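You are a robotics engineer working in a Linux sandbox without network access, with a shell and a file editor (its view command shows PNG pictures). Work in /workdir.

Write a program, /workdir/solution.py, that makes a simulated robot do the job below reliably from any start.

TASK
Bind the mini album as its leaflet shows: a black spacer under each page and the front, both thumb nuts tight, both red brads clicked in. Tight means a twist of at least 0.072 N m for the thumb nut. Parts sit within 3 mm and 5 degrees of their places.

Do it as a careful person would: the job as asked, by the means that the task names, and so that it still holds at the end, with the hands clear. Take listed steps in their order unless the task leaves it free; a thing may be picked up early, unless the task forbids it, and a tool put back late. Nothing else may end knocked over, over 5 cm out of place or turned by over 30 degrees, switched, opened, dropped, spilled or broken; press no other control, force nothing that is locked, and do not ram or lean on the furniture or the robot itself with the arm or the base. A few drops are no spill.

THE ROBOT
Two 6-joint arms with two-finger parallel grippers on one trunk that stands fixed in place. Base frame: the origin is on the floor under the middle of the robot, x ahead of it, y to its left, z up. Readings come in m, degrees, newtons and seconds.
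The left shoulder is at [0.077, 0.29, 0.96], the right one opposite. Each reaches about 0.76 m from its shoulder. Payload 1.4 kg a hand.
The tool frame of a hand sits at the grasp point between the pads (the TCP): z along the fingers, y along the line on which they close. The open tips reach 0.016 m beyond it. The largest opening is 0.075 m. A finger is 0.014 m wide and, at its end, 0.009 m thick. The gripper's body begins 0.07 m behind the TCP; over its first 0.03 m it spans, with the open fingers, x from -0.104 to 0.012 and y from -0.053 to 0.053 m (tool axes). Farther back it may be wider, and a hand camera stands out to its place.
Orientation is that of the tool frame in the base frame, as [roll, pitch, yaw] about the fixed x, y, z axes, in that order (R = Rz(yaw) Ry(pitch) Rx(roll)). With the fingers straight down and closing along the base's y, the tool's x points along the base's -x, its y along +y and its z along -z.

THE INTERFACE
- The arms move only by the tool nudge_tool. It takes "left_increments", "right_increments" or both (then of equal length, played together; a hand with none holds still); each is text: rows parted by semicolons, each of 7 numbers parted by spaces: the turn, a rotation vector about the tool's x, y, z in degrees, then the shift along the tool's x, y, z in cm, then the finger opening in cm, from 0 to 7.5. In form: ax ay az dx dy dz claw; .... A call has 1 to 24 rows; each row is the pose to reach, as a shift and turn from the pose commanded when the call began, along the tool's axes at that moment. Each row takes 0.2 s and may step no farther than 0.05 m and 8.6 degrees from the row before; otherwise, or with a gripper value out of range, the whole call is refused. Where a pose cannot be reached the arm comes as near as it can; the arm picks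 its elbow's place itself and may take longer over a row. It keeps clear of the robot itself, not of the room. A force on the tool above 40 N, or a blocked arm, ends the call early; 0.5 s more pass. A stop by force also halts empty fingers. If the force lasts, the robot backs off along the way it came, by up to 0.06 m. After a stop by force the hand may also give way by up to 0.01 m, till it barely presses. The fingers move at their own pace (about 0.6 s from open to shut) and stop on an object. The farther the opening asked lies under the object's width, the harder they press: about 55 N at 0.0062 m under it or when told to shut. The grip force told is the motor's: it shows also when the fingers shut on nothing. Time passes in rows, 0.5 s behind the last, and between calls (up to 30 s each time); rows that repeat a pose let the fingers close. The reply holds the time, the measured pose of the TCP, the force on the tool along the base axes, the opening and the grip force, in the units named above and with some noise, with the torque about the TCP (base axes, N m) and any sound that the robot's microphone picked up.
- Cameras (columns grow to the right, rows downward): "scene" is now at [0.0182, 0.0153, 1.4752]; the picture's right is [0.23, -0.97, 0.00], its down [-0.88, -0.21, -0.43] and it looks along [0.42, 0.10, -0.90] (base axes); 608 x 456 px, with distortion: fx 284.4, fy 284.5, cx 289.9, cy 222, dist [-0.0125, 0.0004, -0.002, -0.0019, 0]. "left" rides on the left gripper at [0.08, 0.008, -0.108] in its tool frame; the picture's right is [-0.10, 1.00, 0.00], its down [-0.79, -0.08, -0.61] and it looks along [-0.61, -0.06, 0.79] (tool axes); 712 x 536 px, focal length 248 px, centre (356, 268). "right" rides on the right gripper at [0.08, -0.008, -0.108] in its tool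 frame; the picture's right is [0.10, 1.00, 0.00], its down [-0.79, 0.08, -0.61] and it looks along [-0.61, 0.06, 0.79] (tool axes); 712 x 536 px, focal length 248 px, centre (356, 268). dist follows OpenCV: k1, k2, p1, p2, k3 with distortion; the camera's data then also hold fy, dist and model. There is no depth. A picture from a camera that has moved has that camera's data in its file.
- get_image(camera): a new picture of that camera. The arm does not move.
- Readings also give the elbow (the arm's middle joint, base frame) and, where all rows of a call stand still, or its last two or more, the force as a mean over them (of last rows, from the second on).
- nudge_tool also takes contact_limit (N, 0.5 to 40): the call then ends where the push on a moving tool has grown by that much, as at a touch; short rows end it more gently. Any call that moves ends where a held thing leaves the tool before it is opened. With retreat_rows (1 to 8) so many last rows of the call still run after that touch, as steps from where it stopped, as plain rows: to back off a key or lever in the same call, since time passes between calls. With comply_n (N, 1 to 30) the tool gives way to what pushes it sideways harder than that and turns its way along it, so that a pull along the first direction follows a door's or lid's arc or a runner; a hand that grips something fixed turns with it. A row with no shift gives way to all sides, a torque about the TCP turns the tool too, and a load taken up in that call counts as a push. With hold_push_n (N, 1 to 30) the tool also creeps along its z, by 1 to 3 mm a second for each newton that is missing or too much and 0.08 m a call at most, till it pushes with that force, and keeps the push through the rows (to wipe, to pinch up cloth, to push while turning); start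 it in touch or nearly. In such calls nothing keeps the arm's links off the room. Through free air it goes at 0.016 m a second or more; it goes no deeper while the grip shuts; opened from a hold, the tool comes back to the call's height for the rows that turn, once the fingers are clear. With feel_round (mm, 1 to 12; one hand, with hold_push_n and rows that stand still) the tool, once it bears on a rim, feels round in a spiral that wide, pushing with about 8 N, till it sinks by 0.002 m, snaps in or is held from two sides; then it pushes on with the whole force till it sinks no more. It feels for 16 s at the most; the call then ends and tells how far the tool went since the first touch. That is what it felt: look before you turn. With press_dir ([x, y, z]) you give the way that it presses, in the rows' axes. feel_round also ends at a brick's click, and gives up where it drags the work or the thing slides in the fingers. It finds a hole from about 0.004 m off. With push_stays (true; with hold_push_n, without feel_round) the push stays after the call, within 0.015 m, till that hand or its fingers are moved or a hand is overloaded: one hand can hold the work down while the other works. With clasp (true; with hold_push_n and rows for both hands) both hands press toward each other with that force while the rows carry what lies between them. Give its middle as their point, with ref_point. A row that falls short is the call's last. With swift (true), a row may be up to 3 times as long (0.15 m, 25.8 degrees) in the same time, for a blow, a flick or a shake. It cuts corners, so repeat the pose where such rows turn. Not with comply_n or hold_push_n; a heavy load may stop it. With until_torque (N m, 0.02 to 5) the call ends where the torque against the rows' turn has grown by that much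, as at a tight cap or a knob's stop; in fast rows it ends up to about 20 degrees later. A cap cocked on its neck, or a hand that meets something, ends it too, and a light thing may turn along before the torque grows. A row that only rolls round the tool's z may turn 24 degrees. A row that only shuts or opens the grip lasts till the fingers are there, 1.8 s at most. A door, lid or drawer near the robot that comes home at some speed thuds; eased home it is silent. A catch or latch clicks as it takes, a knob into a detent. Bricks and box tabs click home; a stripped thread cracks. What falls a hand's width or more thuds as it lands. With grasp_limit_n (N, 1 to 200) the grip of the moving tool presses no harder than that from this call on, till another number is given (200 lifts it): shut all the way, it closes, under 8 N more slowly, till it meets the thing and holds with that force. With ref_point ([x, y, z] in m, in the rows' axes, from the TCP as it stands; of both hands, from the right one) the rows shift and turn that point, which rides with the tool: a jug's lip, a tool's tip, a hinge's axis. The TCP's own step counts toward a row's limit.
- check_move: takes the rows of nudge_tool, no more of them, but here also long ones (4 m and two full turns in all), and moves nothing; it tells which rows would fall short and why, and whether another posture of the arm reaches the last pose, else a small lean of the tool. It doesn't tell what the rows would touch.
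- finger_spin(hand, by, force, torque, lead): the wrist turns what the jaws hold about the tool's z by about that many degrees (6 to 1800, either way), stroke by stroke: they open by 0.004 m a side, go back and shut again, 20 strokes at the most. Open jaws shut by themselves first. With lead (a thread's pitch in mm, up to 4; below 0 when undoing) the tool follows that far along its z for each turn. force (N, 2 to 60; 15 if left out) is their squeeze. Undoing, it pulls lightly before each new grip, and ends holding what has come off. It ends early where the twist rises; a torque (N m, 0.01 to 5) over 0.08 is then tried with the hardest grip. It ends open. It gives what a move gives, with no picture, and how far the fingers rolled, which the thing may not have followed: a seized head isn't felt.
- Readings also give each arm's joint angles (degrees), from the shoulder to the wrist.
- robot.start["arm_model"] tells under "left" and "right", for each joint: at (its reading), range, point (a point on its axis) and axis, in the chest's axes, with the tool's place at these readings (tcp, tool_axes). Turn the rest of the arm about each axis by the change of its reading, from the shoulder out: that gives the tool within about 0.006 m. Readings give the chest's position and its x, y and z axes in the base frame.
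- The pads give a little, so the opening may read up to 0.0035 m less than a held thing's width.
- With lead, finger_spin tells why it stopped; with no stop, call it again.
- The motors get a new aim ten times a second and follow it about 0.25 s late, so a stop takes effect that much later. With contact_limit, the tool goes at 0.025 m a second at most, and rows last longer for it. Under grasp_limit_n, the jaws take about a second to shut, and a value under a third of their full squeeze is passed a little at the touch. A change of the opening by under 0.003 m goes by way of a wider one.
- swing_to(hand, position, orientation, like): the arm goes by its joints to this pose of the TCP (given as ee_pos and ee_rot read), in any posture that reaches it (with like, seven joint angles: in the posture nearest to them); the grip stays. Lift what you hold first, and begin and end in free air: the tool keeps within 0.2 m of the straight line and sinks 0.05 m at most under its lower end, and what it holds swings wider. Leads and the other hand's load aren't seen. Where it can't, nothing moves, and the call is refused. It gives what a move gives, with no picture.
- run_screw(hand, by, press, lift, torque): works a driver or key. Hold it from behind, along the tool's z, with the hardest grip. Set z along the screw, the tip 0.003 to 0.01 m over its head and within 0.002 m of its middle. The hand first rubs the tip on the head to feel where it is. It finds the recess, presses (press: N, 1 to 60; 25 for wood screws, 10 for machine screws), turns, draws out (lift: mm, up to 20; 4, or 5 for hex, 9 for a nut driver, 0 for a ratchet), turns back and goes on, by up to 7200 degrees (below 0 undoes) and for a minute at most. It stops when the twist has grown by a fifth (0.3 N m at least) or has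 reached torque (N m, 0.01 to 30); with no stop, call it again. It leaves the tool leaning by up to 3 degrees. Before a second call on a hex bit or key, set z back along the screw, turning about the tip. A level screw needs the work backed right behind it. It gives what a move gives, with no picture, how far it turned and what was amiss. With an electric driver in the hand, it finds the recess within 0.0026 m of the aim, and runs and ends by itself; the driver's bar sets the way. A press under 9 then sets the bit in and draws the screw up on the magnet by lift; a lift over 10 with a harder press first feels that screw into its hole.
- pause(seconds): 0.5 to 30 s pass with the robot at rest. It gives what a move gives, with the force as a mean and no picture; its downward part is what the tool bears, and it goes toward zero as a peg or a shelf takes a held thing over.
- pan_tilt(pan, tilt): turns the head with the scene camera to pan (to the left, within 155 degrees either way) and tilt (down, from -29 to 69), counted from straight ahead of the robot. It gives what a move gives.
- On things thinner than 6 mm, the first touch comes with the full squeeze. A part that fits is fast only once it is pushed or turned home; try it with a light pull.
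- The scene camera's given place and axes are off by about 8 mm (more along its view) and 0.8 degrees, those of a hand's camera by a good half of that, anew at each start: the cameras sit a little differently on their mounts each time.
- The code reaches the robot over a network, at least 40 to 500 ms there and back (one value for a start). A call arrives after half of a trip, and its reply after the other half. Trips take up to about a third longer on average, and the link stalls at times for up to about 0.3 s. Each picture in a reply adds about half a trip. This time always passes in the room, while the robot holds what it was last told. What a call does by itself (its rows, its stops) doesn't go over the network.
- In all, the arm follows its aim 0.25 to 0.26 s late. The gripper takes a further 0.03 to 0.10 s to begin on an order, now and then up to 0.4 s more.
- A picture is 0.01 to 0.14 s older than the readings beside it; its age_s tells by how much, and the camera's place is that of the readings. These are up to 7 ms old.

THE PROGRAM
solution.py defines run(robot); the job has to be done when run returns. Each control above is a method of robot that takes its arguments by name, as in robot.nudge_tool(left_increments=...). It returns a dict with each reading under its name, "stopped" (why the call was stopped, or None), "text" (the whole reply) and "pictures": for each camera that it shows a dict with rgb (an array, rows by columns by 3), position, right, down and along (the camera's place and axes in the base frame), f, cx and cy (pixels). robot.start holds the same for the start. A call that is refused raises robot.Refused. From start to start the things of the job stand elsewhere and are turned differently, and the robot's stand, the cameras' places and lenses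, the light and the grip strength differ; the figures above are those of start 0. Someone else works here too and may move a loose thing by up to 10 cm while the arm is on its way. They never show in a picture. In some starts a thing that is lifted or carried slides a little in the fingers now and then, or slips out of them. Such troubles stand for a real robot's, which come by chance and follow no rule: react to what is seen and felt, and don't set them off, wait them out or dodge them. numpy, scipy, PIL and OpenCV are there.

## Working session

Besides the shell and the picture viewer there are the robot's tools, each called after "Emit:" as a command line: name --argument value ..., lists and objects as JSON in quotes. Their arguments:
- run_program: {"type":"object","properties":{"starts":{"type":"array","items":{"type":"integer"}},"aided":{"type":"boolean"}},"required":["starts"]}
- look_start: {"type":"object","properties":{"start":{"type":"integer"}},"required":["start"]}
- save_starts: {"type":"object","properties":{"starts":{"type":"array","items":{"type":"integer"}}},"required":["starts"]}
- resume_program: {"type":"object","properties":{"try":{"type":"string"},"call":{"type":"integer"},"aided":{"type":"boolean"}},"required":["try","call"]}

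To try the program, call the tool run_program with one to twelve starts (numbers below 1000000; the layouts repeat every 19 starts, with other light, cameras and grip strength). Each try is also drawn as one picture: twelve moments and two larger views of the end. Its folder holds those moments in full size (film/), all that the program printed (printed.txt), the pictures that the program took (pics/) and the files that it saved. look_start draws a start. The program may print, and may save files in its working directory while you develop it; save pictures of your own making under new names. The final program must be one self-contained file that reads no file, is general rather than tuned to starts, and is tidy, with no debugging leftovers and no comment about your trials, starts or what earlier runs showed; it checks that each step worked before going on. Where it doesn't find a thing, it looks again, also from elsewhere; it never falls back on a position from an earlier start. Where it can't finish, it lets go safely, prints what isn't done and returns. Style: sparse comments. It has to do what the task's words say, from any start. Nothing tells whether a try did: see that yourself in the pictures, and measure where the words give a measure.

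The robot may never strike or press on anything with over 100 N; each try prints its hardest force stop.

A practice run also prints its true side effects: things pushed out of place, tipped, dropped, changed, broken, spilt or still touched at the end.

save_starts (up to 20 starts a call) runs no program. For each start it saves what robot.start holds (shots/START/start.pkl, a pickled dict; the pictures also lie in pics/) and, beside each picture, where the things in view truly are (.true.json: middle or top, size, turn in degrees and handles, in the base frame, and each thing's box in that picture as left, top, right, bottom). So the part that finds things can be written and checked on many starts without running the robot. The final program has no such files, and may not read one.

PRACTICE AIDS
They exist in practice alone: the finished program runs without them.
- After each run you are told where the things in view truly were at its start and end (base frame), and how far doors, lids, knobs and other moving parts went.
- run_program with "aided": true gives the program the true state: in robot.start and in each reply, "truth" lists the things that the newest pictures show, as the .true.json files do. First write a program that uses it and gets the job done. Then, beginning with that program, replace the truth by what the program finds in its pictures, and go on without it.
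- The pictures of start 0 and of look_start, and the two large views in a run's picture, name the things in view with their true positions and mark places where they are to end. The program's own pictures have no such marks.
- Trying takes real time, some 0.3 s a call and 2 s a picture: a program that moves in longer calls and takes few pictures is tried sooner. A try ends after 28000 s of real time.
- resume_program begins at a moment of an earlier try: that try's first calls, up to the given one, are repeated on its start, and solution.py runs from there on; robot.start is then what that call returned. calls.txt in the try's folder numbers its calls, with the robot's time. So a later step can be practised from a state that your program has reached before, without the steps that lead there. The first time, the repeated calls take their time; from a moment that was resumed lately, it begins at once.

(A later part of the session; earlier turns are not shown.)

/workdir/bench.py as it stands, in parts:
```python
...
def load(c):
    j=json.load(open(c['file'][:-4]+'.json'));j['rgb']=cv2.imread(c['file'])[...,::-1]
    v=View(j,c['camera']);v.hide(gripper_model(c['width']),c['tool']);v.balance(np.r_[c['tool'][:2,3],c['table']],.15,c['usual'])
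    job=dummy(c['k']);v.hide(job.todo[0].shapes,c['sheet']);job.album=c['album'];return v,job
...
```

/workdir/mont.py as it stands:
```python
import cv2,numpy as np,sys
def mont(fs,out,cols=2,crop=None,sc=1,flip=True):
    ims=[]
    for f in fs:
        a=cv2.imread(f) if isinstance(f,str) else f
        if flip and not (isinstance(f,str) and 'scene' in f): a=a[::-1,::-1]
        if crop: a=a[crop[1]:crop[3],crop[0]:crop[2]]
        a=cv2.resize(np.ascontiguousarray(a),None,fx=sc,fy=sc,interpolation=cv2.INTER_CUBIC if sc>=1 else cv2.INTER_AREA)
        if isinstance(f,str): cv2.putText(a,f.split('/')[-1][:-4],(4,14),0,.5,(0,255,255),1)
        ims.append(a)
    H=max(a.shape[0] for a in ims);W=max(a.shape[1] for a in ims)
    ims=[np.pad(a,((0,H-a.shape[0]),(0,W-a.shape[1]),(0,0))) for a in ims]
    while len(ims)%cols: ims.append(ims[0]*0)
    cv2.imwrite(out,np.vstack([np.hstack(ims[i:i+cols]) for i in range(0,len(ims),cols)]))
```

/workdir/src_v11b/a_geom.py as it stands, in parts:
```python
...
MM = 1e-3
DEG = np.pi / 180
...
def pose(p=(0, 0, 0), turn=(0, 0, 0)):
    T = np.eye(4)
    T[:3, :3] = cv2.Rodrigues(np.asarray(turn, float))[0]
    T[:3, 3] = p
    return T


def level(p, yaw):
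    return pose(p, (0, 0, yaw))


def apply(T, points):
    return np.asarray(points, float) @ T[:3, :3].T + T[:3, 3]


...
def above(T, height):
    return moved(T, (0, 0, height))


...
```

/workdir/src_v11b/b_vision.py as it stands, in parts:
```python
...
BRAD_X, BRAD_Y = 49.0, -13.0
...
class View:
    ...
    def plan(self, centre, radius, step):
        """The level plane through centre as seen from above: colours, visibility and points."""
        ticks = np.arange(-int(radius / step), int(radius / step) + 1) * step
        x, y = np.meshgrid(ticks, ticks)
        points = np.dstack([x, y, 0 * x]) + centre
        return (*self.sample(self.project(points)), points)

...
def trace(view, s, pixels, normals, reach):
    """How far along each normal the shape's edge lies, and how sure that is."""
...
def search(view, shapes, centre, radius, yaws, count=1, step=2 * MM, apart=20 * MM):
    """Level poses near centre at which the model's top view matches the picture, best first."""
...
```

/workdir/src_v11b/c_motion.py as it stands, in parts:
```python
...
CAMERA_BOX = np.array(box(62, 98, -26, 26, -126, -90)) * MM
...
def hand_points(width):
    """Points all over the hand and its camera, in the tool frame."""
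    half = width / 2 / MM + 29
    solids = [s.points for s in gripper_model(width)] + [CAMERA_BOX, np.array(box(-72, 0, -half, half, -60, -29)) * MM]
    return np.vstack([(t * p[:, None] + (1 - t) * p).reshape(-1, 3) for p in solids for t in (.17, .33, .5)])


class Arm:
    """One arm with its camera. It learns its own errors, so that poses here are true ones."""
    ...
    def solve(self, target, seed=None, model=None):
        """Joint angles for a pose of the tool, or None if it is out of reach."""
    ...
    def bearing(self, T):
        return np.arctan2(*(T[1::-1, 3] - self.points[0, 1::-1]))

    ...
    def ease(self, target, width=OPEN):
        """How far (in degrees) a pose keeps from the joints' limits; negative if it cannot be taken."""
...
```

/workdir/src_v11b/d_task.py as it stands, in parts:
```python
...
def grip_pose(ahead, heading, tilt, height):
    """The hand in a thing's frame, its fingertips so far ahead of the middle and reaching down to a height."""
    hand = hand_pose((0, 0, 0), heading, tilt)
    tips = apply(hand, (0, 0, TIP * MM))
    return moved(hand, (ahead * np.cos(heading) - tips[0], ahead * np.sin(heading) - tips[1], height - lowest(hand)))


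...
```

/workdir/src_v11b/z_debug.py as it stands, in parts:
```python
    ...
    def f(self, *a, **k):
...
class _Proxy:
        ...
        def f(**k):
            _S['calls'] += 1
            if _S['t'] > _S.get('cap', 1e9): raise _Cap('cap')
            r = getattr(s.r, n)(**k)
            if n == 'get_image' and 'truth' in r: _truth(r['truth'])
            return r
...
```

```bash
cd /workdir; grep -n "click_in" runs/029_start125/trace.txt | head -3; grep "calibrate" runs/029_start125/trace.txt; head -16 runs/029_start125/trace.txt | tail -5;  awk '/click_in/{f=1} f' runs/029_start125/trace.txt | sed 's/  */ /g; s/\[ /[/g; s/ \]/]/g' | cut -c1-190 | head -70; echo; grep -B12 -A12 "out of reach" runs/029_start126/trace.txt | head -40 | cut -c1-170
```

```text
1136: 1150  click_in ==== brad call 532
1142: 1159   click_in TROUBLE a pose is out of reach
1160: 1174  click_in ==== brad call 543
   46  calibrate -> left J [0.45 0.18 0.8  0.97 0.96 0.14] sag [ 0.58 -1.25 -1.13] base [28.03  7.89 -7.09] tool [ 0.23 -0.41 -0.5   0.27  0.11  0.04]
   77  calibrate -> right J [-1.12  0.3   1.11 -0.81  0.34  0.01] sag [ 0.41 -1.15 -1.28] base [15.54 10.91 -3.65] tool [ 0.25  0.29 -0.53  0.05 -0.38 -0.03]
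      spacer [566.6   7.7 754. ] yaw 44.7 lean 0.0
      blue [263.2 119.9 753.1] yaw -152.5 lean 0.0
      spacer [533.3  42.2 754.7] yaw 43.8 lean 0.0
      red [ 614.5 -190.5  752.8] yaw 43.0 lean 0.0
      spacer [500.4  77.2 754.8] yaw 43.7 lean 0.0
 1150 click_in ==== brad call 532
 1150 plan -> None
 1150 plan -> brad w14 cost 47 right grip [-7. -7. 17.] tilt 52
 1155 go -> [433. -34. 831.] x1 off [0.36 -0.11 -0.26] [0.41 -0.35 -0.21] F [0.4, 0.5, 0.0] w 32.6
 1159 go -> [698. -22. 831.] x1 off [1.41 1.8 -0.89] [0.02 -0.28 0.58] F [11.1, 4.7, -1.1] w 32.6
 1159 go TROUBLE a pose is out of reach
 1159 click_in TROUBLE a pose is out of reach
 1159 recover brad
 1160 grip -> w 32.6 f 0.2
 1160 recover -> None
 1160 find brad
 1163 go -> [571. -74. 897.] x1 off [-1.57 1.74 3.62] [0.04 0.44 -0.15] F [4.1, 1.3, 0.8] w 74.6
 1163 TRUE front [0.7 -0.7 29.] y-45 t0 | nut [40.3 20.5 37.] y163 t0 | nut [-39.6 21.2 37.] y178 t0
 1166 o144 pine 0.99 101 [0.29 0.31 -0.43 0. 0.02 -3.11] (4 fits)
 1166 go -> [480. -58. 897.] x1 off [1.44 -0.71 0.27] [-0.24 -0.23 -0.13] F [5.7, 3.1, 1.1] w 74.6
 1166 TRUE front [0.7 -0.7 29.] y-45 t0 | nut [40.3 20.5 37.] y163 t0 | nut [-39.6 21.2 37.] y178 t0 | back [-0. 0. 18.] y-45 t0
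 1170 o145 pine 0.38 210 [-0.34 -1.67 -0.58 -0.06 -0.02 -2.72] (4 fits)
 1170 go -> [325. -78. 897.] x1 off [0.39 1.23 0.58] [0.04 0.12 -0.29] F [1.9, 2.3, -0.3] w 74.6
 1170 TRUE front [0.7 -0.7 29.] y-45 t0 | nut [40.3 20.5 37.] y163 t0 | nut [-39.6 21.2 37.] y178 t0 | back [-0. 0. 18.] y-45 t0
 1174 o146 pine 0.42 85 [0.21 -3.62 0.59 0.02 0.02 4.23] (4 fits)
 1174 go -> [264. -361. 991.] x1 off [-0.24 -1.73 1.68] [-0.59 -0.29 0.55] F [-1.0, 1.5, -2.5] w 74.6
 1174 TRUE front [0.7 -0.7 29.] y-45 t0 | nut [40.3 20.5 37.] y163 t0 | nut [-39.6 21.2 37.] y178 t0
 1174 o147 pine 1.0 53 [2.53 1.22 -0.18 -0. 0.03 -2.17] (4 fits)
 1174 find -> [722.8 -7.1 746.7] yaw 0.0 lean 0.0
 1174 click_in ==== brad call 543
 1174 plan -> None
 1174 plan -> brad w14 cost 52 left grip [-7. 7. 17.] tilt 52
 1184 go -> [698. 8. 831.] x1 off [-0.74 -2.21 -2.2] [-0.59 0.62 0.27] F [-13.0, 5.6, -0.8] w 32.5
 1184 go TROUBLE a pose is out of reach
 1184 click_in TROUBLE a pose is out of reach
 1184 recover brad
 1185 grip -> w 32.5 f 0.0
 1186 go -> [696. 6. 831.] x1 off [2.84 -1.24 5.82] [-0.28 -0.73 -0.06] F [10.9, -4.4, -1.1] w 32.5
 1186 recover -> None
 1186 find brad
 1188 go -> [695. 6. 861.] x1 off [1.73 -1.17 14.34] [-0.3 -0.98 -0.31] F [5.7, -2.8, -0.7] w 32.5
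 1193 go -> [271. 377. 989.] x1 off [-1.12 -1.9 -1.03] [0.63 0.59 -0.27] F [1.2, -0.6, 0.1] w 32.5
 1197 go -> [571. -74. 897.] x1 off [3.2 2.18 -1.53] [0.91 0.27 -0.51] F [-3.3, -2.5, 1.0] w 74.6
 1197 TRUE front [0.7 -0.7 29.] y-45 t0 | nut [40.3 20.5 37.] y163 t0 | nut [-39.6 21.2 37.] y178 t0
 1200 o148 pine 0.99 102 [1.34 0.24 -1.22 -0.01 -0.02 -2.94] (4 fits)
 1200 go -> [480. -58. 897.] x1 off [-1.76 -1.65 1.57] [-0.28 -0.14 0.37] F [7.8, 3.5, 1.2] w 74.6
 1200 TRUE front [0.7 -0.7 29.] y-45 t0 | nut [40.3 20.5 37.] y163 t0 | nut [-39.6 21.2 37.] y178 t0 | back [-0. 0. 18.] y-45 t0
 1203 o149 pine 0.36 206 [-0.14 -1.43 -0.12 -0.02 -0. -2.64] (4 fits)
 1203 go -> [325. -78. 897.] x1 off [0.85 0.22 0.27] [0.1 -0.09 -0.23] F [3.4, -0.2, -0.9] w 74.6
 1203 TRUE front [0.7 -0.7 29.] y-45 t0 | nut [40.3 20.5 37.] y163 t0 | nut [-39.6 21.2 37.] y178 t0 | back [-0. 0. 18.] y-45 t0
 1208 o150 pine 0.41 83 [0.33 -0.93 0.44 -0.01 -0. 1.51] (4 fits)
 1208 go -> [264. -361. 991.] x1 off [0.65 -1.24 1.07] [-0.5 -0.39 0.24] F [-0.8, 0.3, -1.2] w 74.6
 1208 TRUE front [0.7 -0.7 29.] y-45 t0 | nut [40.3 20.5 37.] y163 t0 | nut [-39.6 21.2 37.] y178 t0
 1208 o151 pine 1.0 53 [2.55 1.11 -0.17 -0. 0.03 -2.19] (4 fits)
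 1208 find -> [722.8 -7. 746.7] yaw 0.0 lean 0.0
 1208 click_in ==== brad call 556
 1208 plan -> None
 1208 plan -> brad w14 cost 52 left grip [-7. 7. 17.] tilt 52
 1217 go -> [698. 8. 831.] x1 off [-0.61 0.56 -7.45] [-0.29 0.74 0.32] F [10.4, -4.8, -1.5] w 32.5
 1217 go TROUBLE a pose is out of reach
 1217 click_in TROUBLE a pose is out of reach
 1217 recover brad
 1218 grip -> w 32.5 f 0.1
 1220 go -> [694. 10. 831.] x1 off [-0.11 -0.37 10.37] [-0.14 -0.29 -0.22] F [-12.1, 4.9, -0.4] w 32.5
 1220 recover -> None
 1220 find brad
 1222 go -> [690. 11. 861.] x1 off [-1.35 0.32 -7.18] [0.23 0.47 0.04] F [3.7, -0.8, -0.7] w 32.5
 1226 go -> [271. 377. 989.] x1 off [-0.98 -1.07 -1.81] [-0.21 -0.59 -0.13] F [1.9, -0.4, 1.2] w 32.5
 1230 go -> [571. -74. 897.] x1 off [0.83 3.49 -4.42] [0.74 0.42 -0.56] F [10.7, 4.1, 1.8] w 74.6
 1230 TRUE front [0.7 -0.7 29.] y-45 t0 | nut [40.3 20.5 37.] y163 t0 | nut [-39.6 21.2 37.] y178 t0
 1233 o152 pine 0.98 102 [0.39 2.7 0.43 -0.01 0.05 -2.84] (4 fits)
 1233 go -> [480. -58. 897.] x1 off [-0.9 -3.47 2.68] [-0.15 0.17 0.29] F [6.6, 4.5, 1.5] w 74.6
 1233 TRUE front [0.7 -0.7 29.] y-45 t0 | nut [40.3 20.5 37.] y163 t0 | nut [-39.6 21.2 37.] y178 t0 | back [-0. 0. 18.] y-45 t0
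 1237 o153 pine 0.32 206 [1.29 -1.6 -0.12 -0.05 0. -2.96] (4 fits)
 1237 go -> [325. -78. 897.] x1 off [-1.77 2.41 -0.12] [-0.11 -0.27 -0.16] F [2.1, 2.0, 0.1] w 74.6
```

```bash
cd /workdir && ls shots | tr '\n' ' '; echo; ls runs | grep -E "start(11|30|49|68|87|106|125)$"; cat lib.py | head -30; for r in $(ls runs | grep -E "start(11|30|49|68|87|106|125)$"); do echo $r; grep -A16 "find_album ->" runs/$r/trace.txt 2>/dev/null | grep brad; grep "calibrate ->" runs/$r/trace.txt 2>/dev/null | sed 's/  */ /g' | cut -c1-130;  grep "plan -> brad\|tow ->" runs/$r/trace.txt 2>/dev/null | head -4| sed 's/  */ /g'; done
```

```text
0 1 10 11 12 13 14 15 16 17 18 2 3 36 4 5 6 7 8 9 
012_start11
013_start11
017_start30
020_start49
022_start68
023_start87
026_start106
027_start87
028_start125
029_start125
import glob,pickle,json
from scipy.optimize import least_squares
src=''.join(open(f).read() for f in sorted(glob.glob('/workdir/src/[a-y]_*.py')))
exec(compile(src,'sol','exec'))
np.set_printoptions(suppress=True,linewidth=200,precision=2)
from mont import mont
def cam_of(pic):
    T=np.eye(4);T[:3,:3]=Rotation.from_matrix(np.array([pic['right'],pic['down'],pic['along']]).T).as_matrix();T[:3,3]=pic['position'];return T
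def draw(view,items,sc=3,pad=15):
    im=cv2.resize(np.clip(view.rgb[...,::-1]*125,0,255).astype('u1'),None,fx=sc,fy=sc,interpolation=cv2.INTER_CUBIC);U=[]
    hid=cv2.resize(view.hidden,None,fx=sc,fy=sc,interpolation=cv2.INTER_NEAREST)
    cv2.drawContours(im,cv2.findContours(hid,cv2.RETR_LIST,cv2.CHAIN_APPROX_NONE)[0],-1,(255,0,255),1)
    for shapes,T in items:
        C=inv(view.camera)@T
        for s,p,n in outline(view,shapes,C):
            if len(p)<3: continue
            u=view.pixels(apply(C,p));o,w=trace(view,s,u,n,2);U.append(u)
            for a,b,c in zip(u,o,w): cv2.circle(im,tuple(np.round(((a+.5)*sc-.5)*4).astype(int)),3,(0,255,0) if c>.3 and abs(b)<1 else (0,0,255),-1,cv2.LINE_AA,2)
    if not U: return im[::sc,::sc]
    U=np.vstack(U);a=np.maximum(U.min(0)-pad,0).astype(int)*sc;b=(U.max(0)+pad).astype(int)*sc
    return im[a[1]:b[1],a[0]:b[0]]
012_start11
 40 calibrate -> left J [-0.55 0.31 0.69 0.78 0.85 0.5 ] sag [ 0.03 -1.11 -0.96] base [ 9.43 -10.79 -1.96] tool [ 0.29 -0.48 -0.33
 81 calibrate -> right J [ 0.32 -0.07 1.01 -0.25 0.54 0.12] sag [ 0.19 -0.99 -1.08] base [10.24 -9.81 -2.32] tool [ 0.53 0.21 -0.5
 235 plan -> brad cost 13 right grip [-1. -0. 19.] tilt 15
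 247 plan -> brad cost 13 right grip [-1. -0. 19.] tilt 15
 259 plan -> brad cost 13 right grip [-1. -0. 19.] tilt 15
013_start11
      brad [701.9 -21.  750.4] yaw 0.0 lean 0.0
      brad [741.5 -51.6 750.4] yaw 0.0 lean 0.0
 32 calibrate -> left J [-0.42 1.12 -0.33 1.2 0.87 0.55] sag [ 0.08 -0.14 -0.72] base [ 7.92 -8.01 -1.03] tool [ 0.64 -0.4 -0.56 0
 66 calibrate -> right J [ 0.22 0.02 0.7 -0.24 0.36 0.06] sag [-0.09 -1.09 -1.01] base [ 9.14 -10.39 -1.93] tool [ 0.71 0.41 -0.67
 200 plan -> brad cost 41 right grip [-9. -4. 16.] tilt 52
 223 plan -> brad cost 38 right grip [-9. -3. 16.] tilt 52
 223 plan -> brad cost 35 right grip [-9. -3. 16.] tilt 52
 223 plan -> brad cost 33 right grip [-9. -3. 16.] tilt 52
017_start30
      brad [710.3 -20.1 737.7] yaw 0.0 lean 0.0
      brad [749.  -51.8 737.7] yaw 0.0 lean 0.0
 41 calibrate -> left J [1.05 0.9 0.4 0.66 0.97 0.23] sag [ 0.14 -0.86 -0.84] base [ 20.53 1.34 -11.58] tool [ 0.32 -0.52 -0.28 0.
 68 calibrate -> right J [-1.32 0.34 0.94 -0.61 0.48 0.27] sag [ 0.4 -1.08 -0.94] base [ 3.82 1.76 -12.05] tool [ 0.55 -0. -0.38 -
 1199 plan -> brad cost 39 right grip [-9. -4. 16.] tilt 52
 1221 tow -> [711.2 -68.8 732. ] yaw 0.0 lean 0.0
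 1270 plan -> brad cost 32 right grip [-9. -3. 16.] tilt 52
 1288 plan -> brad cost 32 right grip [-9. -3. 16.] tilt 52
020_start49
      brad [699.1  -2.2 757.1] yaw 0.0 lean 0.0
      brad [738.8 -32.5 757.1] yaw 0.0 lean 0.0
 42 calibrate -> left J [-0.68 -0.23 1.13 1.08 0.91 0.61] sag [ 0.02 -1.05 -0.67] base [5.73 2.83 3.48] tool [ 0.43 -0.33 -0.59 -0
 69 calibrate -> right J [ 0.67 -0.35 0.82 0.15 0.41 0.36] sag [ 0.25 -1.07 -1.17] base [7.54 4.57 2.2 ] tool [ 0.72 0.2 -0.71 -0.
 1000 plan -> brad cost 35 right grip [-9. -4. 17.] tilt 52
 1021 tow -> [704.6 -50.2 756.9] yaw 0.0 lean 0.0
 1046 plan -> brad cost 32 right grip [-9. -3. 17.] tilt 52
022_start68
023_start87
      brad [689.8  -5.4 740.7] yaw 0.0 lean 0.0
      brad [728.6 -36.9 740.7] yaw 0.0 lean 0.0
 42 calibrate -> left J [0.67 0.18 0.73 1.13 0.73 0.58] sag [ 0.33 -1.24 -0.92] base [ 10.92 13.79 -12.51] tool [ 0.27 -0.02 -0.33
 70 calibrate -> right J [-0.38 0.28 0.95 -0.51 0.48 0.51] sag [ 0.24 -0.94 -0.73] base [ -1.45 12.15 -10.05] tool [ 0.45 -0.45 -0
 1018 plan -> brad cost 33 right grip [-9. -4. 17.] tilt 52
 1041 tow -> [700. -52. 739.1] yaw 0.0 lean 0.0
 1065 plan -> brad cost 32 right grip [-9. -3. 17.] tilt 52
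026_start106
      brad [696.6  -4.1 755.3] yaw 0.0 lean 0.0
      brad [735.5 -35.5 755.3] yaw 0.0 lean 0.0
 44 calibrate -> left J [0.02 0.15 0.74 1.03 0.8 0.51] sag [ 0.05 -0.83 -0.79] base [11.59 9.6 2.05] tool [ 0.23 -0.4 -0.41 0.12 -
 71 calibrate -> right J [-0.09 0.47 -0.08 0.23 0.23 0.31] sag [-0.17 -0.82 -1.01] base [4.93 6.91 2.42] tool [-0.31 0.2 -0.4 -0.1
027_start87
      brad [688.2  -5.4 742.6] yaw 0.0 lean 0.0
      brad [727.1 -36.7 742.6] yaw 0.0 lean 0.0
 42 calibrate -> left J [0.56 0.05 0.86 1.32 0.77 0.33] sag [ 0.61 -1.11 -0.73] base [ 9.59 12.41 -11.89] tool [ 0.19 -0.39 -0.24 
 69 calibrate -> right J [-0.47 0.6 0.29 -0.21 0.42 0.49] sag [ 0.03 -0.73 -0.8 ] base [-3.88 11.31 -8.17] tool [ 0.36 -0.29 -0.38
 1070 plan -> brad w14 cost 33 right grip [-9. -4. 17.] tilt 52
 1090 tow -> [708. -49.1 743.8] yaw 0.0 lean 0.0
 1131 plan -> brad w14 cost 34 right grip [-9. -3. 17.] tilt 52
028_start125
029_start125
      brad [722.8  -7.  746.7] yaw 0.0 lean 0.0
      brad [762.2 -37.9 746.7] yaw 0.0 lean 0.0
 46 calibrate -> left J [0.45 0.18 0.8 0.97 0.96 0.14] sag [ 0.58 -1.25 -1.13] base [28.03 7.89 -7.09] tool [ 0.23 -0.41 -0.5 0.27
 77 calibrate -> right J [-1.12 0.3 1.11 -0.81 0.34 0.01] sag [ 0.41 -1.15 -1.28] base [15.54 10.91 -3.65] tool [ 0.25 0.29 -0.53 
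 1150 plan -> brad w14 cost 47 right grip [-7. -7. 17.] tilt 52
 1174 plan -> brad w14 cost 52 left grip [-7. 7. 17.] tilt 52
 1208 plan -> brad w14 cost 52 left grip [-7. 7. 17.] tilt 52
```

```bash
cd /workdir && cat > an100.py <<'E'
from lib import *
class R: pass
r=R(); r.start=pickle.load(open('shots/11/start.pkl','rb')); r.Refused=Exception
arms={s:Arm(r,s) for s in ('right','left')}
print(np.degrees(arms['right'].low),np.degrees(arms['right'].high)); print(arms['right'].points)
E=dict(left=np.r_[np.array([0.45,0.18,0.8,0.97,0.96,0.14,0.58,-1.25,-1.13])*DEG,np.array([28.03,7.89,-7.09])*MM,np.zeros(12)],
 right=np.r_[np.array([-1.12,0.3,1.11,-0.81,0.34,0.01,0.41,-1.15,-1.28])*DEG,np.array([15.54,10.91,-3.65])*MM,np.zeros(12)])
for s,a in arms.items():
    a.errors=E[s]
    for x in (690,700,705,710,715,720,725,730):
        T=level(np.array([x,-7,746.7])*MM,0); row=[]
        for tilt in (50,52,54,56,60):
          for h in (0,55):
            q=a.solve(above(T@grip_pose(3*MM,a.bearing(T),tilt*DEG,2.2*MM),h*MM)); row.append(None if q is None else round(q[2]/DEG))
        print(s,x,row)
for tilt in (50,52,54,56,58,60):
    H=grip_pose(3*MM,0,tilt*DEG,2.2*MM); print(tilt,(apply(H,CAMERA_BOX)[:,2].min())/MM+10, apply(H,hand_points(.03))[:,2].min()/MM+10)
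E
python3 an100.py; grep -A8 "find_album ->" runs/029_start125/trace.txt | head -1; grep "sight ->" runs/029_start125/trace.txt | head -4
```

```text
[-148.  -88.    2.  -88.    2. -118.] [173. 118. 175.  88. 178. 118.]
[[ 0.06 -0.3   0.92]
 [ 0.08 -0.29  0.96]
 [ 0.14 -0.25  1.21]
 [ 0.36 -0.12  1.21]
 [ 0.39 -0.1   1.14]
 [ 0.36 -0.12  1.1 ]]
right 690 [48, 46, 53, 51, 57, 56, 60, 60, 66, 66]
right 700 [41, 38, 46, 45, 51, 50, 55, 54, 61, 62]
right 705 [36, 34, 43, 41, 48, 47, 52, 52, 59, 59]
right 710 [31, 27, 39, 37, 44, 43, 49, 48, 56, 57]
right 715 [23, None, 34, 31, 40, 39, 46, 45, 53, 54]
right 720 [None, None, 27, 24, 36, 34, 42, 41, 50, 51]
right 725 [None, None, None, None, 30, 28, 37, 37, 47, 48]
right 730 [None, None, None, None, 22, 18, 32, 32, 44, 44]
left 690 [46, 43, 51, 49, 55, 54, 59, 58, 65, 65]
left 700 [38, 35, 44, 42, 49, 48, 53, 53, 60, 60]
left 705 [33, 29, 40, 38, 46, 44, 50, 50, 57, 58]
left 710 [27, 20, 36, 33, 42, 41, 47, 46, 55, 55]
left 715 [None, None, 30, 27, 38, 36, 44, 43, 52, 52]
left 720 [None, None, 22, None, 33, 31, 40, 39, 49, 49]
left 725 [None, None, None, None, 26, 23, 35, 34, 46, 46]
left 730 [None, None, None, None, None, None, 29, 28, 42, 42]
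50 9.859397859827203 9.859397859827203
52 4.963127052701343 4.963127052701343
54 0.07567326050697432 0.07567326050697432
56 -4.797008907164701 -4.797008907164701
58 -9.6489828376715 -9.6489828376715
60 -14.474337148168324 -14.474337148168324
    6  find_album -> [394.2 -20.  751.2] yaw -45.9 lean 0.0
   88    sight -> True [566.9   1.5 755.5] yaw 42.5 lean 0.7
   92    sight -> True [565.8   1.4 754.9] yaw 42.5 lean 0.6
  136    sight -> True [270.7 121.3 754.3] yaw -153.3 lean 0.3
  140    sight -> True [270.  121.3 754.1] yaw -153.4 lean 0.5
```

```bash
cd /workdir && cat >> an100.py <<'E'
print('---')
album=level(np.array([394.2,-20,751.2])*MM,-45.9*DEG)
a=arms['right']
for sx in (-1,1):
  seat=album@pose((sx*BRAD_X*MM,BRAD_Y*MM,.031))
  for x in (703,715):
    T=level(np.array([x,-7,746.7])*MM,0)
    for aside in (0,20,-20):
        g=grip_pose(3*MM,a.bearing(T)+aside*DEG,52*DEG,2.2*MM)
        print(sx,x,aside,'start',[round(a.ease(above(T@g,h),.032)) for h in (0,.055)],'goal',[[round(a.ease(above(level(seat[:3,3],t*DEG)@g,h),.032)) for h in (0,.055)] for t in (0,30,-30)], np.round(np.degrees(a.solve(level(seat[:3,3],30*DEG)@g))) if a.solve(level(seat[:3,3],30*DEG)@g) is not None else None)
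E
python3 an100.py | sed -n '/---/,$p'; grep -n "out of reach" runs/029_start126/trace.txt | head; grep -h "TROUBLE a pose" runs/0[12]*/trace.txt | awk '{print $2}' | sort | uniq -c; python3 - <<'E'
import os
fs=sorted([f for f in os.listdir('/workdir/runs/028_start126/pics') if f.endswith('.png')],key=lambda f:int(f.split('_')[0]))
print([f[:-4] for f in fs if 'scene' in f], len(fs))
E
```

```text
---
-1 703 0 start [36, 33] goal [[-1, -1], [32, 35], [-1, -1]] [ 45.  20. 143. -36.  81.  -6.]
-1 703 20 start [17, 11] goal [[31, 35], [37, 41], [-1, -1]] [ 38.  22. 138. -26.  61. -25.]
-1 703 -20 start [18, 13] goal [[-1, -1], [33, 36], [-1, -1]] [ 53.  21. 142. -35. 103.  11.]
-1 715 0 start [15, 11] goal [[-1, -1], [32, 35], [-1, -1]] [ 45.  20. 143. -36.  82.  -6.]
-1 715 20 start [-1, -1] goal [[31, 35], [37, 40], [-1, -1]] [ 38.  22. 138. -27.  61. -25.]
-1 715 -20 start [-1, -1] goal [[-1, -1], [33, 36], [-1, -1]] [ 53.  21. 142. -35. 104.  11.]
1 703 0 start [36, 33] goal [[34, 37], [37, 40], [45, 48]] [ 27.  22. 138. -30.  67. -19.]
1 703 20 start [17, 11] goal [[34, 37], [46, 48], [36, 39]] [ 21.  26. 129. -12.  50. -41.]
1 703 -20 start [18, 13] goal [[39, 43], [33, 36], [39, 39]] [ 34.  21. 142. -36.  88.  -1.]
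1 715 0 start [15, 11] goal [[34, 37], [36, 40], [45, 48]] [ 27.  22. 139. -30.  68. -18.]
1 715 20 start [-1, -1] goal [[34, 37], [46, 48], [36, 39]] [ 21.  25. 129. -12.  50. -40.]
1 715 -20 start [-1, -1] goal [[40, 43], [33, 36], [39, 39]] [ 34.  21. 142. -36.  89.  -1.]
      3 bind
      1 bring_home
      2 calibrate
      3 click_in
      9 go
      1 recover
      2 take
['000_scene', '003_scene', '390_scene'] 179
```

```bash
cd /workdir && cat x7.py | head -70; cat > an101.py <<'E'
import glob,re
from collections import Counter
C=Counter()
for f in sorted(glob.glob('runs/02[4-9]_*/trace.txt')):
    L=open(f).read().split('\n')
    i=0
    while i<len(L):
        if 'HOME' in L[i]:
            j=i+1; plan=None; g=[]; lean=None; take=None; tr=''
            while j<len(L) and '==== ' not in L[j]:
                l=L[j]
                if 'plan ->' in l and 'None' not in l: plan=l.split('plan -> ')[1]
                if 'sight -> True' in l: lean=l.split('lean ')[1]
                if 'grip -> w' in l and take is None: g.append(l.split('w ')[1].split()[0])
                if 'take ->' in l: take=l.split('-> ')[1]
                if 'TROUBLE' in l and not tr: tr=l.split('TROUBLE')[1][:70]
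                j+=1
            if plan and not plan.startswith(('spacer',)) and (g or tr):
                print(f[5:17],L[i].split()[0],plan.split(' cost')[0],'lean',lean,g[:3],take,tr)
            i=j
        else: i+=1
E
python3 an101.py
```

```text
def _patch(job, start):
    _S['cap'] = 2600
    rng = np.random.default_rng(int(abs(start['left_ee_pos'][0]) * 1e4 + abs(start['right_ee_pos'][1]) * 1e5))
    N = 7
    picks = {0, 2, 4, 6}
    order = list(job.todo)
    thread0 = job.thread
    def thread(arm, sheet, goal):
        if getattr(sheet, 'dropped', False) or order.index(sheet) not in picks: return thread0(arm, sheet, goal)
        sheet.dropped = True
        arm.rise(job.album[2, 3] + 68 * MM)
        end = moved(goal, job.album[:3, :3] @ (0, (-12 if sheet.strip else -22) * MM, 0)) @ inv(arm.held); end[2, 3] = arm.tool()[2, 3]
        k = rng.integers(12, 24); arm.go(arm.drawn_in(between(arm.tool(), end, 20)[min(k, 19)]), tries=1)
        arm.grip(sheet.width + 12 * MM); arm.grip(0)
        print('DROP', sheet.name, k, round(_S['t']), end='; '); _p('==== DROP', sheet.name, k)
        raise Trouble('.')
    job.thread = thread
    approach0 = job.approach
    def approach(arm, sheet, grip):
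        ok = approach0(arm, sheet, grip)
        if ok and sheet.fell is not None and sheet.width > .01 and lean_of(sheet.T) > 5 * DEG and not getattr(sheet, 'spoilt', False):
            sheet.spoilt = True
            roll = np.arcsin(sheet.T[2, 1]); _p('==== SPOIL', roll / DEG)
            sheet.T = sheet.T @ pose(turn=(-roll - np.sign(roll) * 8 * DEG, 0, 0))
        return ok
    job.approach = approach
    fit0 = job.fit_part
    def fit_part(part):
        if order.index(part) >= N: raise _Cap()
        fit0(part)
    job.fit_part = fit_part
    _S['watch'] = ('album back',)
024_start89/ 208 blue w34 lean 0.7 ['32.8'] True 
024_start90/ 320 red w34 lean 14.9 ['32.6'] True 
024_start90/ 669 cream w34 lean None ['43.0'] None  the left arm was stopped: stopped in row 4 (left hand): the force on 
024_start91/ 159 blue w34 lean 6.2 ['32.8'] True 
024_start91/ 429 red w34 lean 0.2 ['32.5'] True  the right arm was stopped: stopped in row 4 (right hand): the held th
024_start92/ 217 blue w34 lean 11.6 ['32.7'] True 
024_start92/ 432 red w34 lean 0.7 ['36.6'] True 
024_start93/ 212 blue w34 lean 7.5 ['32.6'] True 
024_start93/ 393 red w34 lean 0.7 ['36.9'] True 
024_start93/ 639 cream w34 lean 8.7 ['36.7'] True 
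024_start94/ 510 cream w34 lean 8.5 ['36.9'] True 
025_start100 508 cream w34 lean 21.2 ['33.0'] True 
025_start100 694 green w34 lean 24.4 ['36.9'] True 
025_start100 938 front w58 lean 15.8 ['56.7'] True 
025_start101 376 red w34 lean 4.1 ['32.6'] True 
025_start101 730 green w34 lean 13.6 ['32.4'] True 
025_start102 152 blue w34 lean 17.2 ['36.3'] True 
025_start102 546 cream w34 lean 29.3 ['32.4'] True 
025_start102 774 green w34 lean 10.6 ['32.6'] True 
025_start102 933 front w58 lean 15.3 ['56.6'] True 
025_start95/ 317 red w34 lean 6.4 ['36.1'] True 
025_start95/ 575 cream w34 lean 24.3 ['36.6'] True  a pose is out of reach
025_start95/ 794 green w34 lean 22.8 ['32.5'] True 
025_start96/ 829 green w34 lean 32.2 ['36.5'] True 
025_start96/ 981 front w58 lean 0.6 ['56.6'] True 
025_start97/ 207 blue w34 lean 6.1 ['36.6'] True 
025_start97/ 516 cream w34 lean 8.8 ['36.8'] True 
025_start98/ 554 cream w34 lean 0.1 ['32.7'] True 
025_start98/ 875 green w34 lean 29.8 ['43.1'] None  something is in the way of the fingers
025_start98/ 901 green w34 lean 30.3 ['32.8'] True 
025_start98/ 1144 front w58 lean 0.5 ['56.8'] True 
025_start99/ 220 blue w34 lean 14.5 ['32.6'] True 
025_start99/ 562 cream w34 lean 20.3 ['36.7'] True 
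025_start99/ 778 green w34 lean 25.7 ['37.0'] True 
025_start99/ 947 front w58 lean 19.8 ['57.2'] True 
026_start103 241 blue w34 lean 0.5 ['32.8'] True 
```

```bash
cd /workdir; python3 - <<'E'
from mont import mont
import os
d='runs/028_start119/pics/'
fs=sorted([f for f in os.listdir(d) if f.endswith('.png')],key=lambda f:int(f.split('_')[0]))
fs=[f for f in fs if 185<=int(f.split('_')[0])<=275][:25]
mont([d+f for f in fs],'v/a.png',5,(130,130,580,500),.7)
d='runs/028_start126/pics/'
fs=sorted([f for f in os.listdir(d) if f.endswith('.png')],key=lambda f:int(f.split('_')[0]))
i=fs.index('390_scene.png'); print(fs[i-8:i+6])
mont([d+f for f in fs[i-6:i+4]],'v/b.png',5,(80,80,600,450),.6)
E
```

```text
['358_left.png', '364_right.png', '367_right.png', '374_right.png', '380_right.png', '384_right.png', '386_right.png', '388_right.png', '390_scene.png', '392_right.png', '395_right.png', '400_right.png', '403_right.png', '410_right.png']
```

View /workdir/v/a.png

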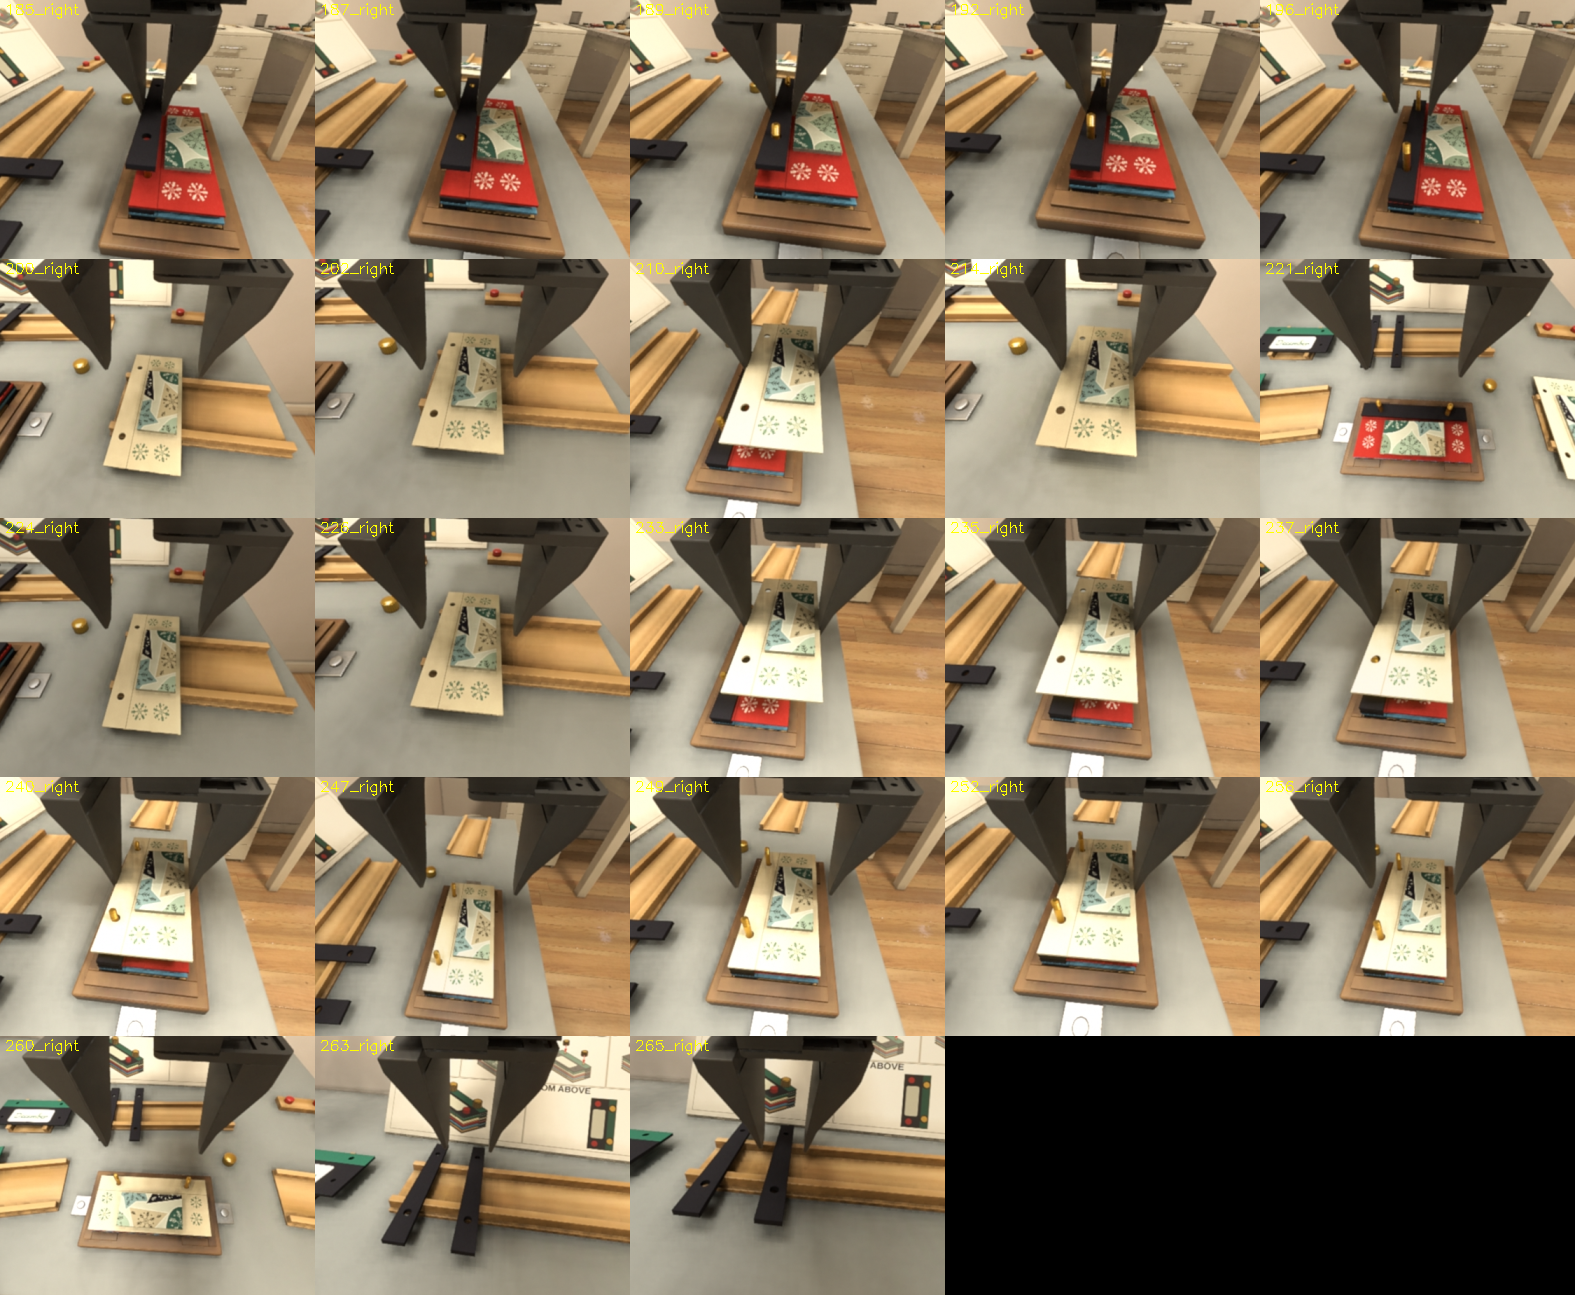

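View /workdir/v/b.png

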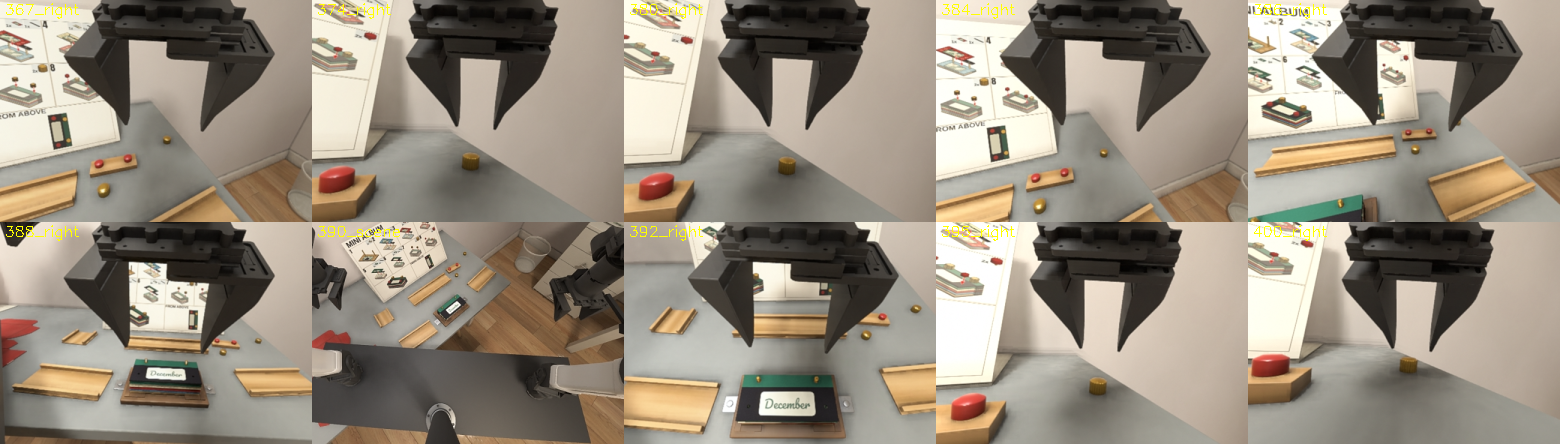

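```bash
cd /workdir && cat > an102.py <<'E'
import glob,re,sys
from collections import defaultdict
D=defaultdict(list)
for f in sorted(glob.glob('runs/0%s_*/trace.txt'%sys.argv[1])):
    L=open(f).read().split('\n'); last={}
    for l in L:
        m=re.search(r'o(\d+) (\w+) ([\d.]+) (\d+) ',l)
        if m and m[2]!='walnut': last=(m[2],float(m[3]),int(m[4]),m[1])
        if 'check' in l and last: D[last[0]].append((last[1],f[5:17].rstrip('/'),last[3])); last=None
for k,v in D.items():
    v.sort(); n=len(v); print(k,n,'pct',[v[int(p*n)][0] for p in (.01,.05,.2,.5)],v[:10])
E
python3 an102.py "2[0-9]"
```

```text
black 1913 pct [0.71, 0.75, 0.81, 0.91] [(0.63, '027_start114', '019'), (0.64, '020_start49', '035'), (0.65, '020_start49', '068'), (0.65, '024_start89', '151'), (0.65, '024_start89', '190'), (0.65, '025_start99', '026'), (0.66, '020_start47', '092'), (0.66, '027_start114', '036'), (0.67, '020_start51', '038'), (0.67, '021_start65', '060')]
blue 549 pct [0.76, 0.79, 0.87, 0.91] [(0.74, '020_start45', '045'), (0.75, '020_start51', '029'), (0.75, '025_start101', '037'), (0.75, '025_start99', '045'), (0.76, '020_start51', '030'), (0.76, '021_start59', '081'), (0.76, '021_start60', '080'), (0.77, '020_start45', '044'), (0.77, '021_start60', '052'), (0.77, '021_start60', '056')]
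red 975 pct [0.72, 0.82, 0.88, 0.94] [(0.61, '020_start51', '164'), (0.63, '020_start46', '150'), (0.63, '023_start79', '152'), (0.68, '023_start79', '151'), (0.71, '027_start113', '149'), (0.72, '020_start52', '166'), (0.72, '023_start84', '156'), (0.72, '023_start88', '162'), (0.72, '027_start114', '152'), (0.72, '027_start115', '149')]
cream 297 pct [0.64, 0.67, 0.78, 0.85] [(0.62, '025_start101', '085'), (0.63, '023_start79', '061'), (0.64, '023_start79', '062'), (0.65, '020_start46', '062'), (0.65, '023_start79', '060'), (0.65, '025_start101', '082'), (0.66, '020_start49', '058'), (0.66, '020_start51', '065'), (0.66, '024_start92', '090'), (0.66, '025_start101', '083')]
green 225 pct [0.82, 0.87, 0.9, 0.93] [(0.77, '020_start49', '079'), (0.82, '020_start49', '080'), (0.82, '020_start49', '081'), (0.82, '025_start101', '117'), (0.84, '020_start53', '081'), (0.84, '020_start53', '082'), (0.85, '023_start80', '080'), (0.85, '023_start80', '081'), (0.85, '025_start101', '119'), (0.86, '025_start101', '118')]
brass 377 pct [0.56, 0.71, 0.83, 0.9] [(0.41, '027_start114', '113'), (0.55, '020_start53', '138'), (0.55, '023_start79', '111'), (0.56, '027_start114', '130'), (0.62, '020_start46', '108'), (0.64, '020_start46', '107'), (0.64, '020_start46', '127'), (0.64, '020_start53', '115'), (0.65, '027_start114', '135'), (0.67, '020_start51', '109')]
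```

```bash
cd /workdir && python3 - <<'E'
from mont import mont
fs=['025_start101/o085','023_start79/o061','020_start46/o062','020_start49/o058','027_start114/o019','020_start49/o035','024_start89/o151','025_start99/o026']
mont([f'runs/{f}.jpg' for f in fs],'v/a.png',4,(300,120,740,760),.9,False)
E
```

```text
(no output)
```

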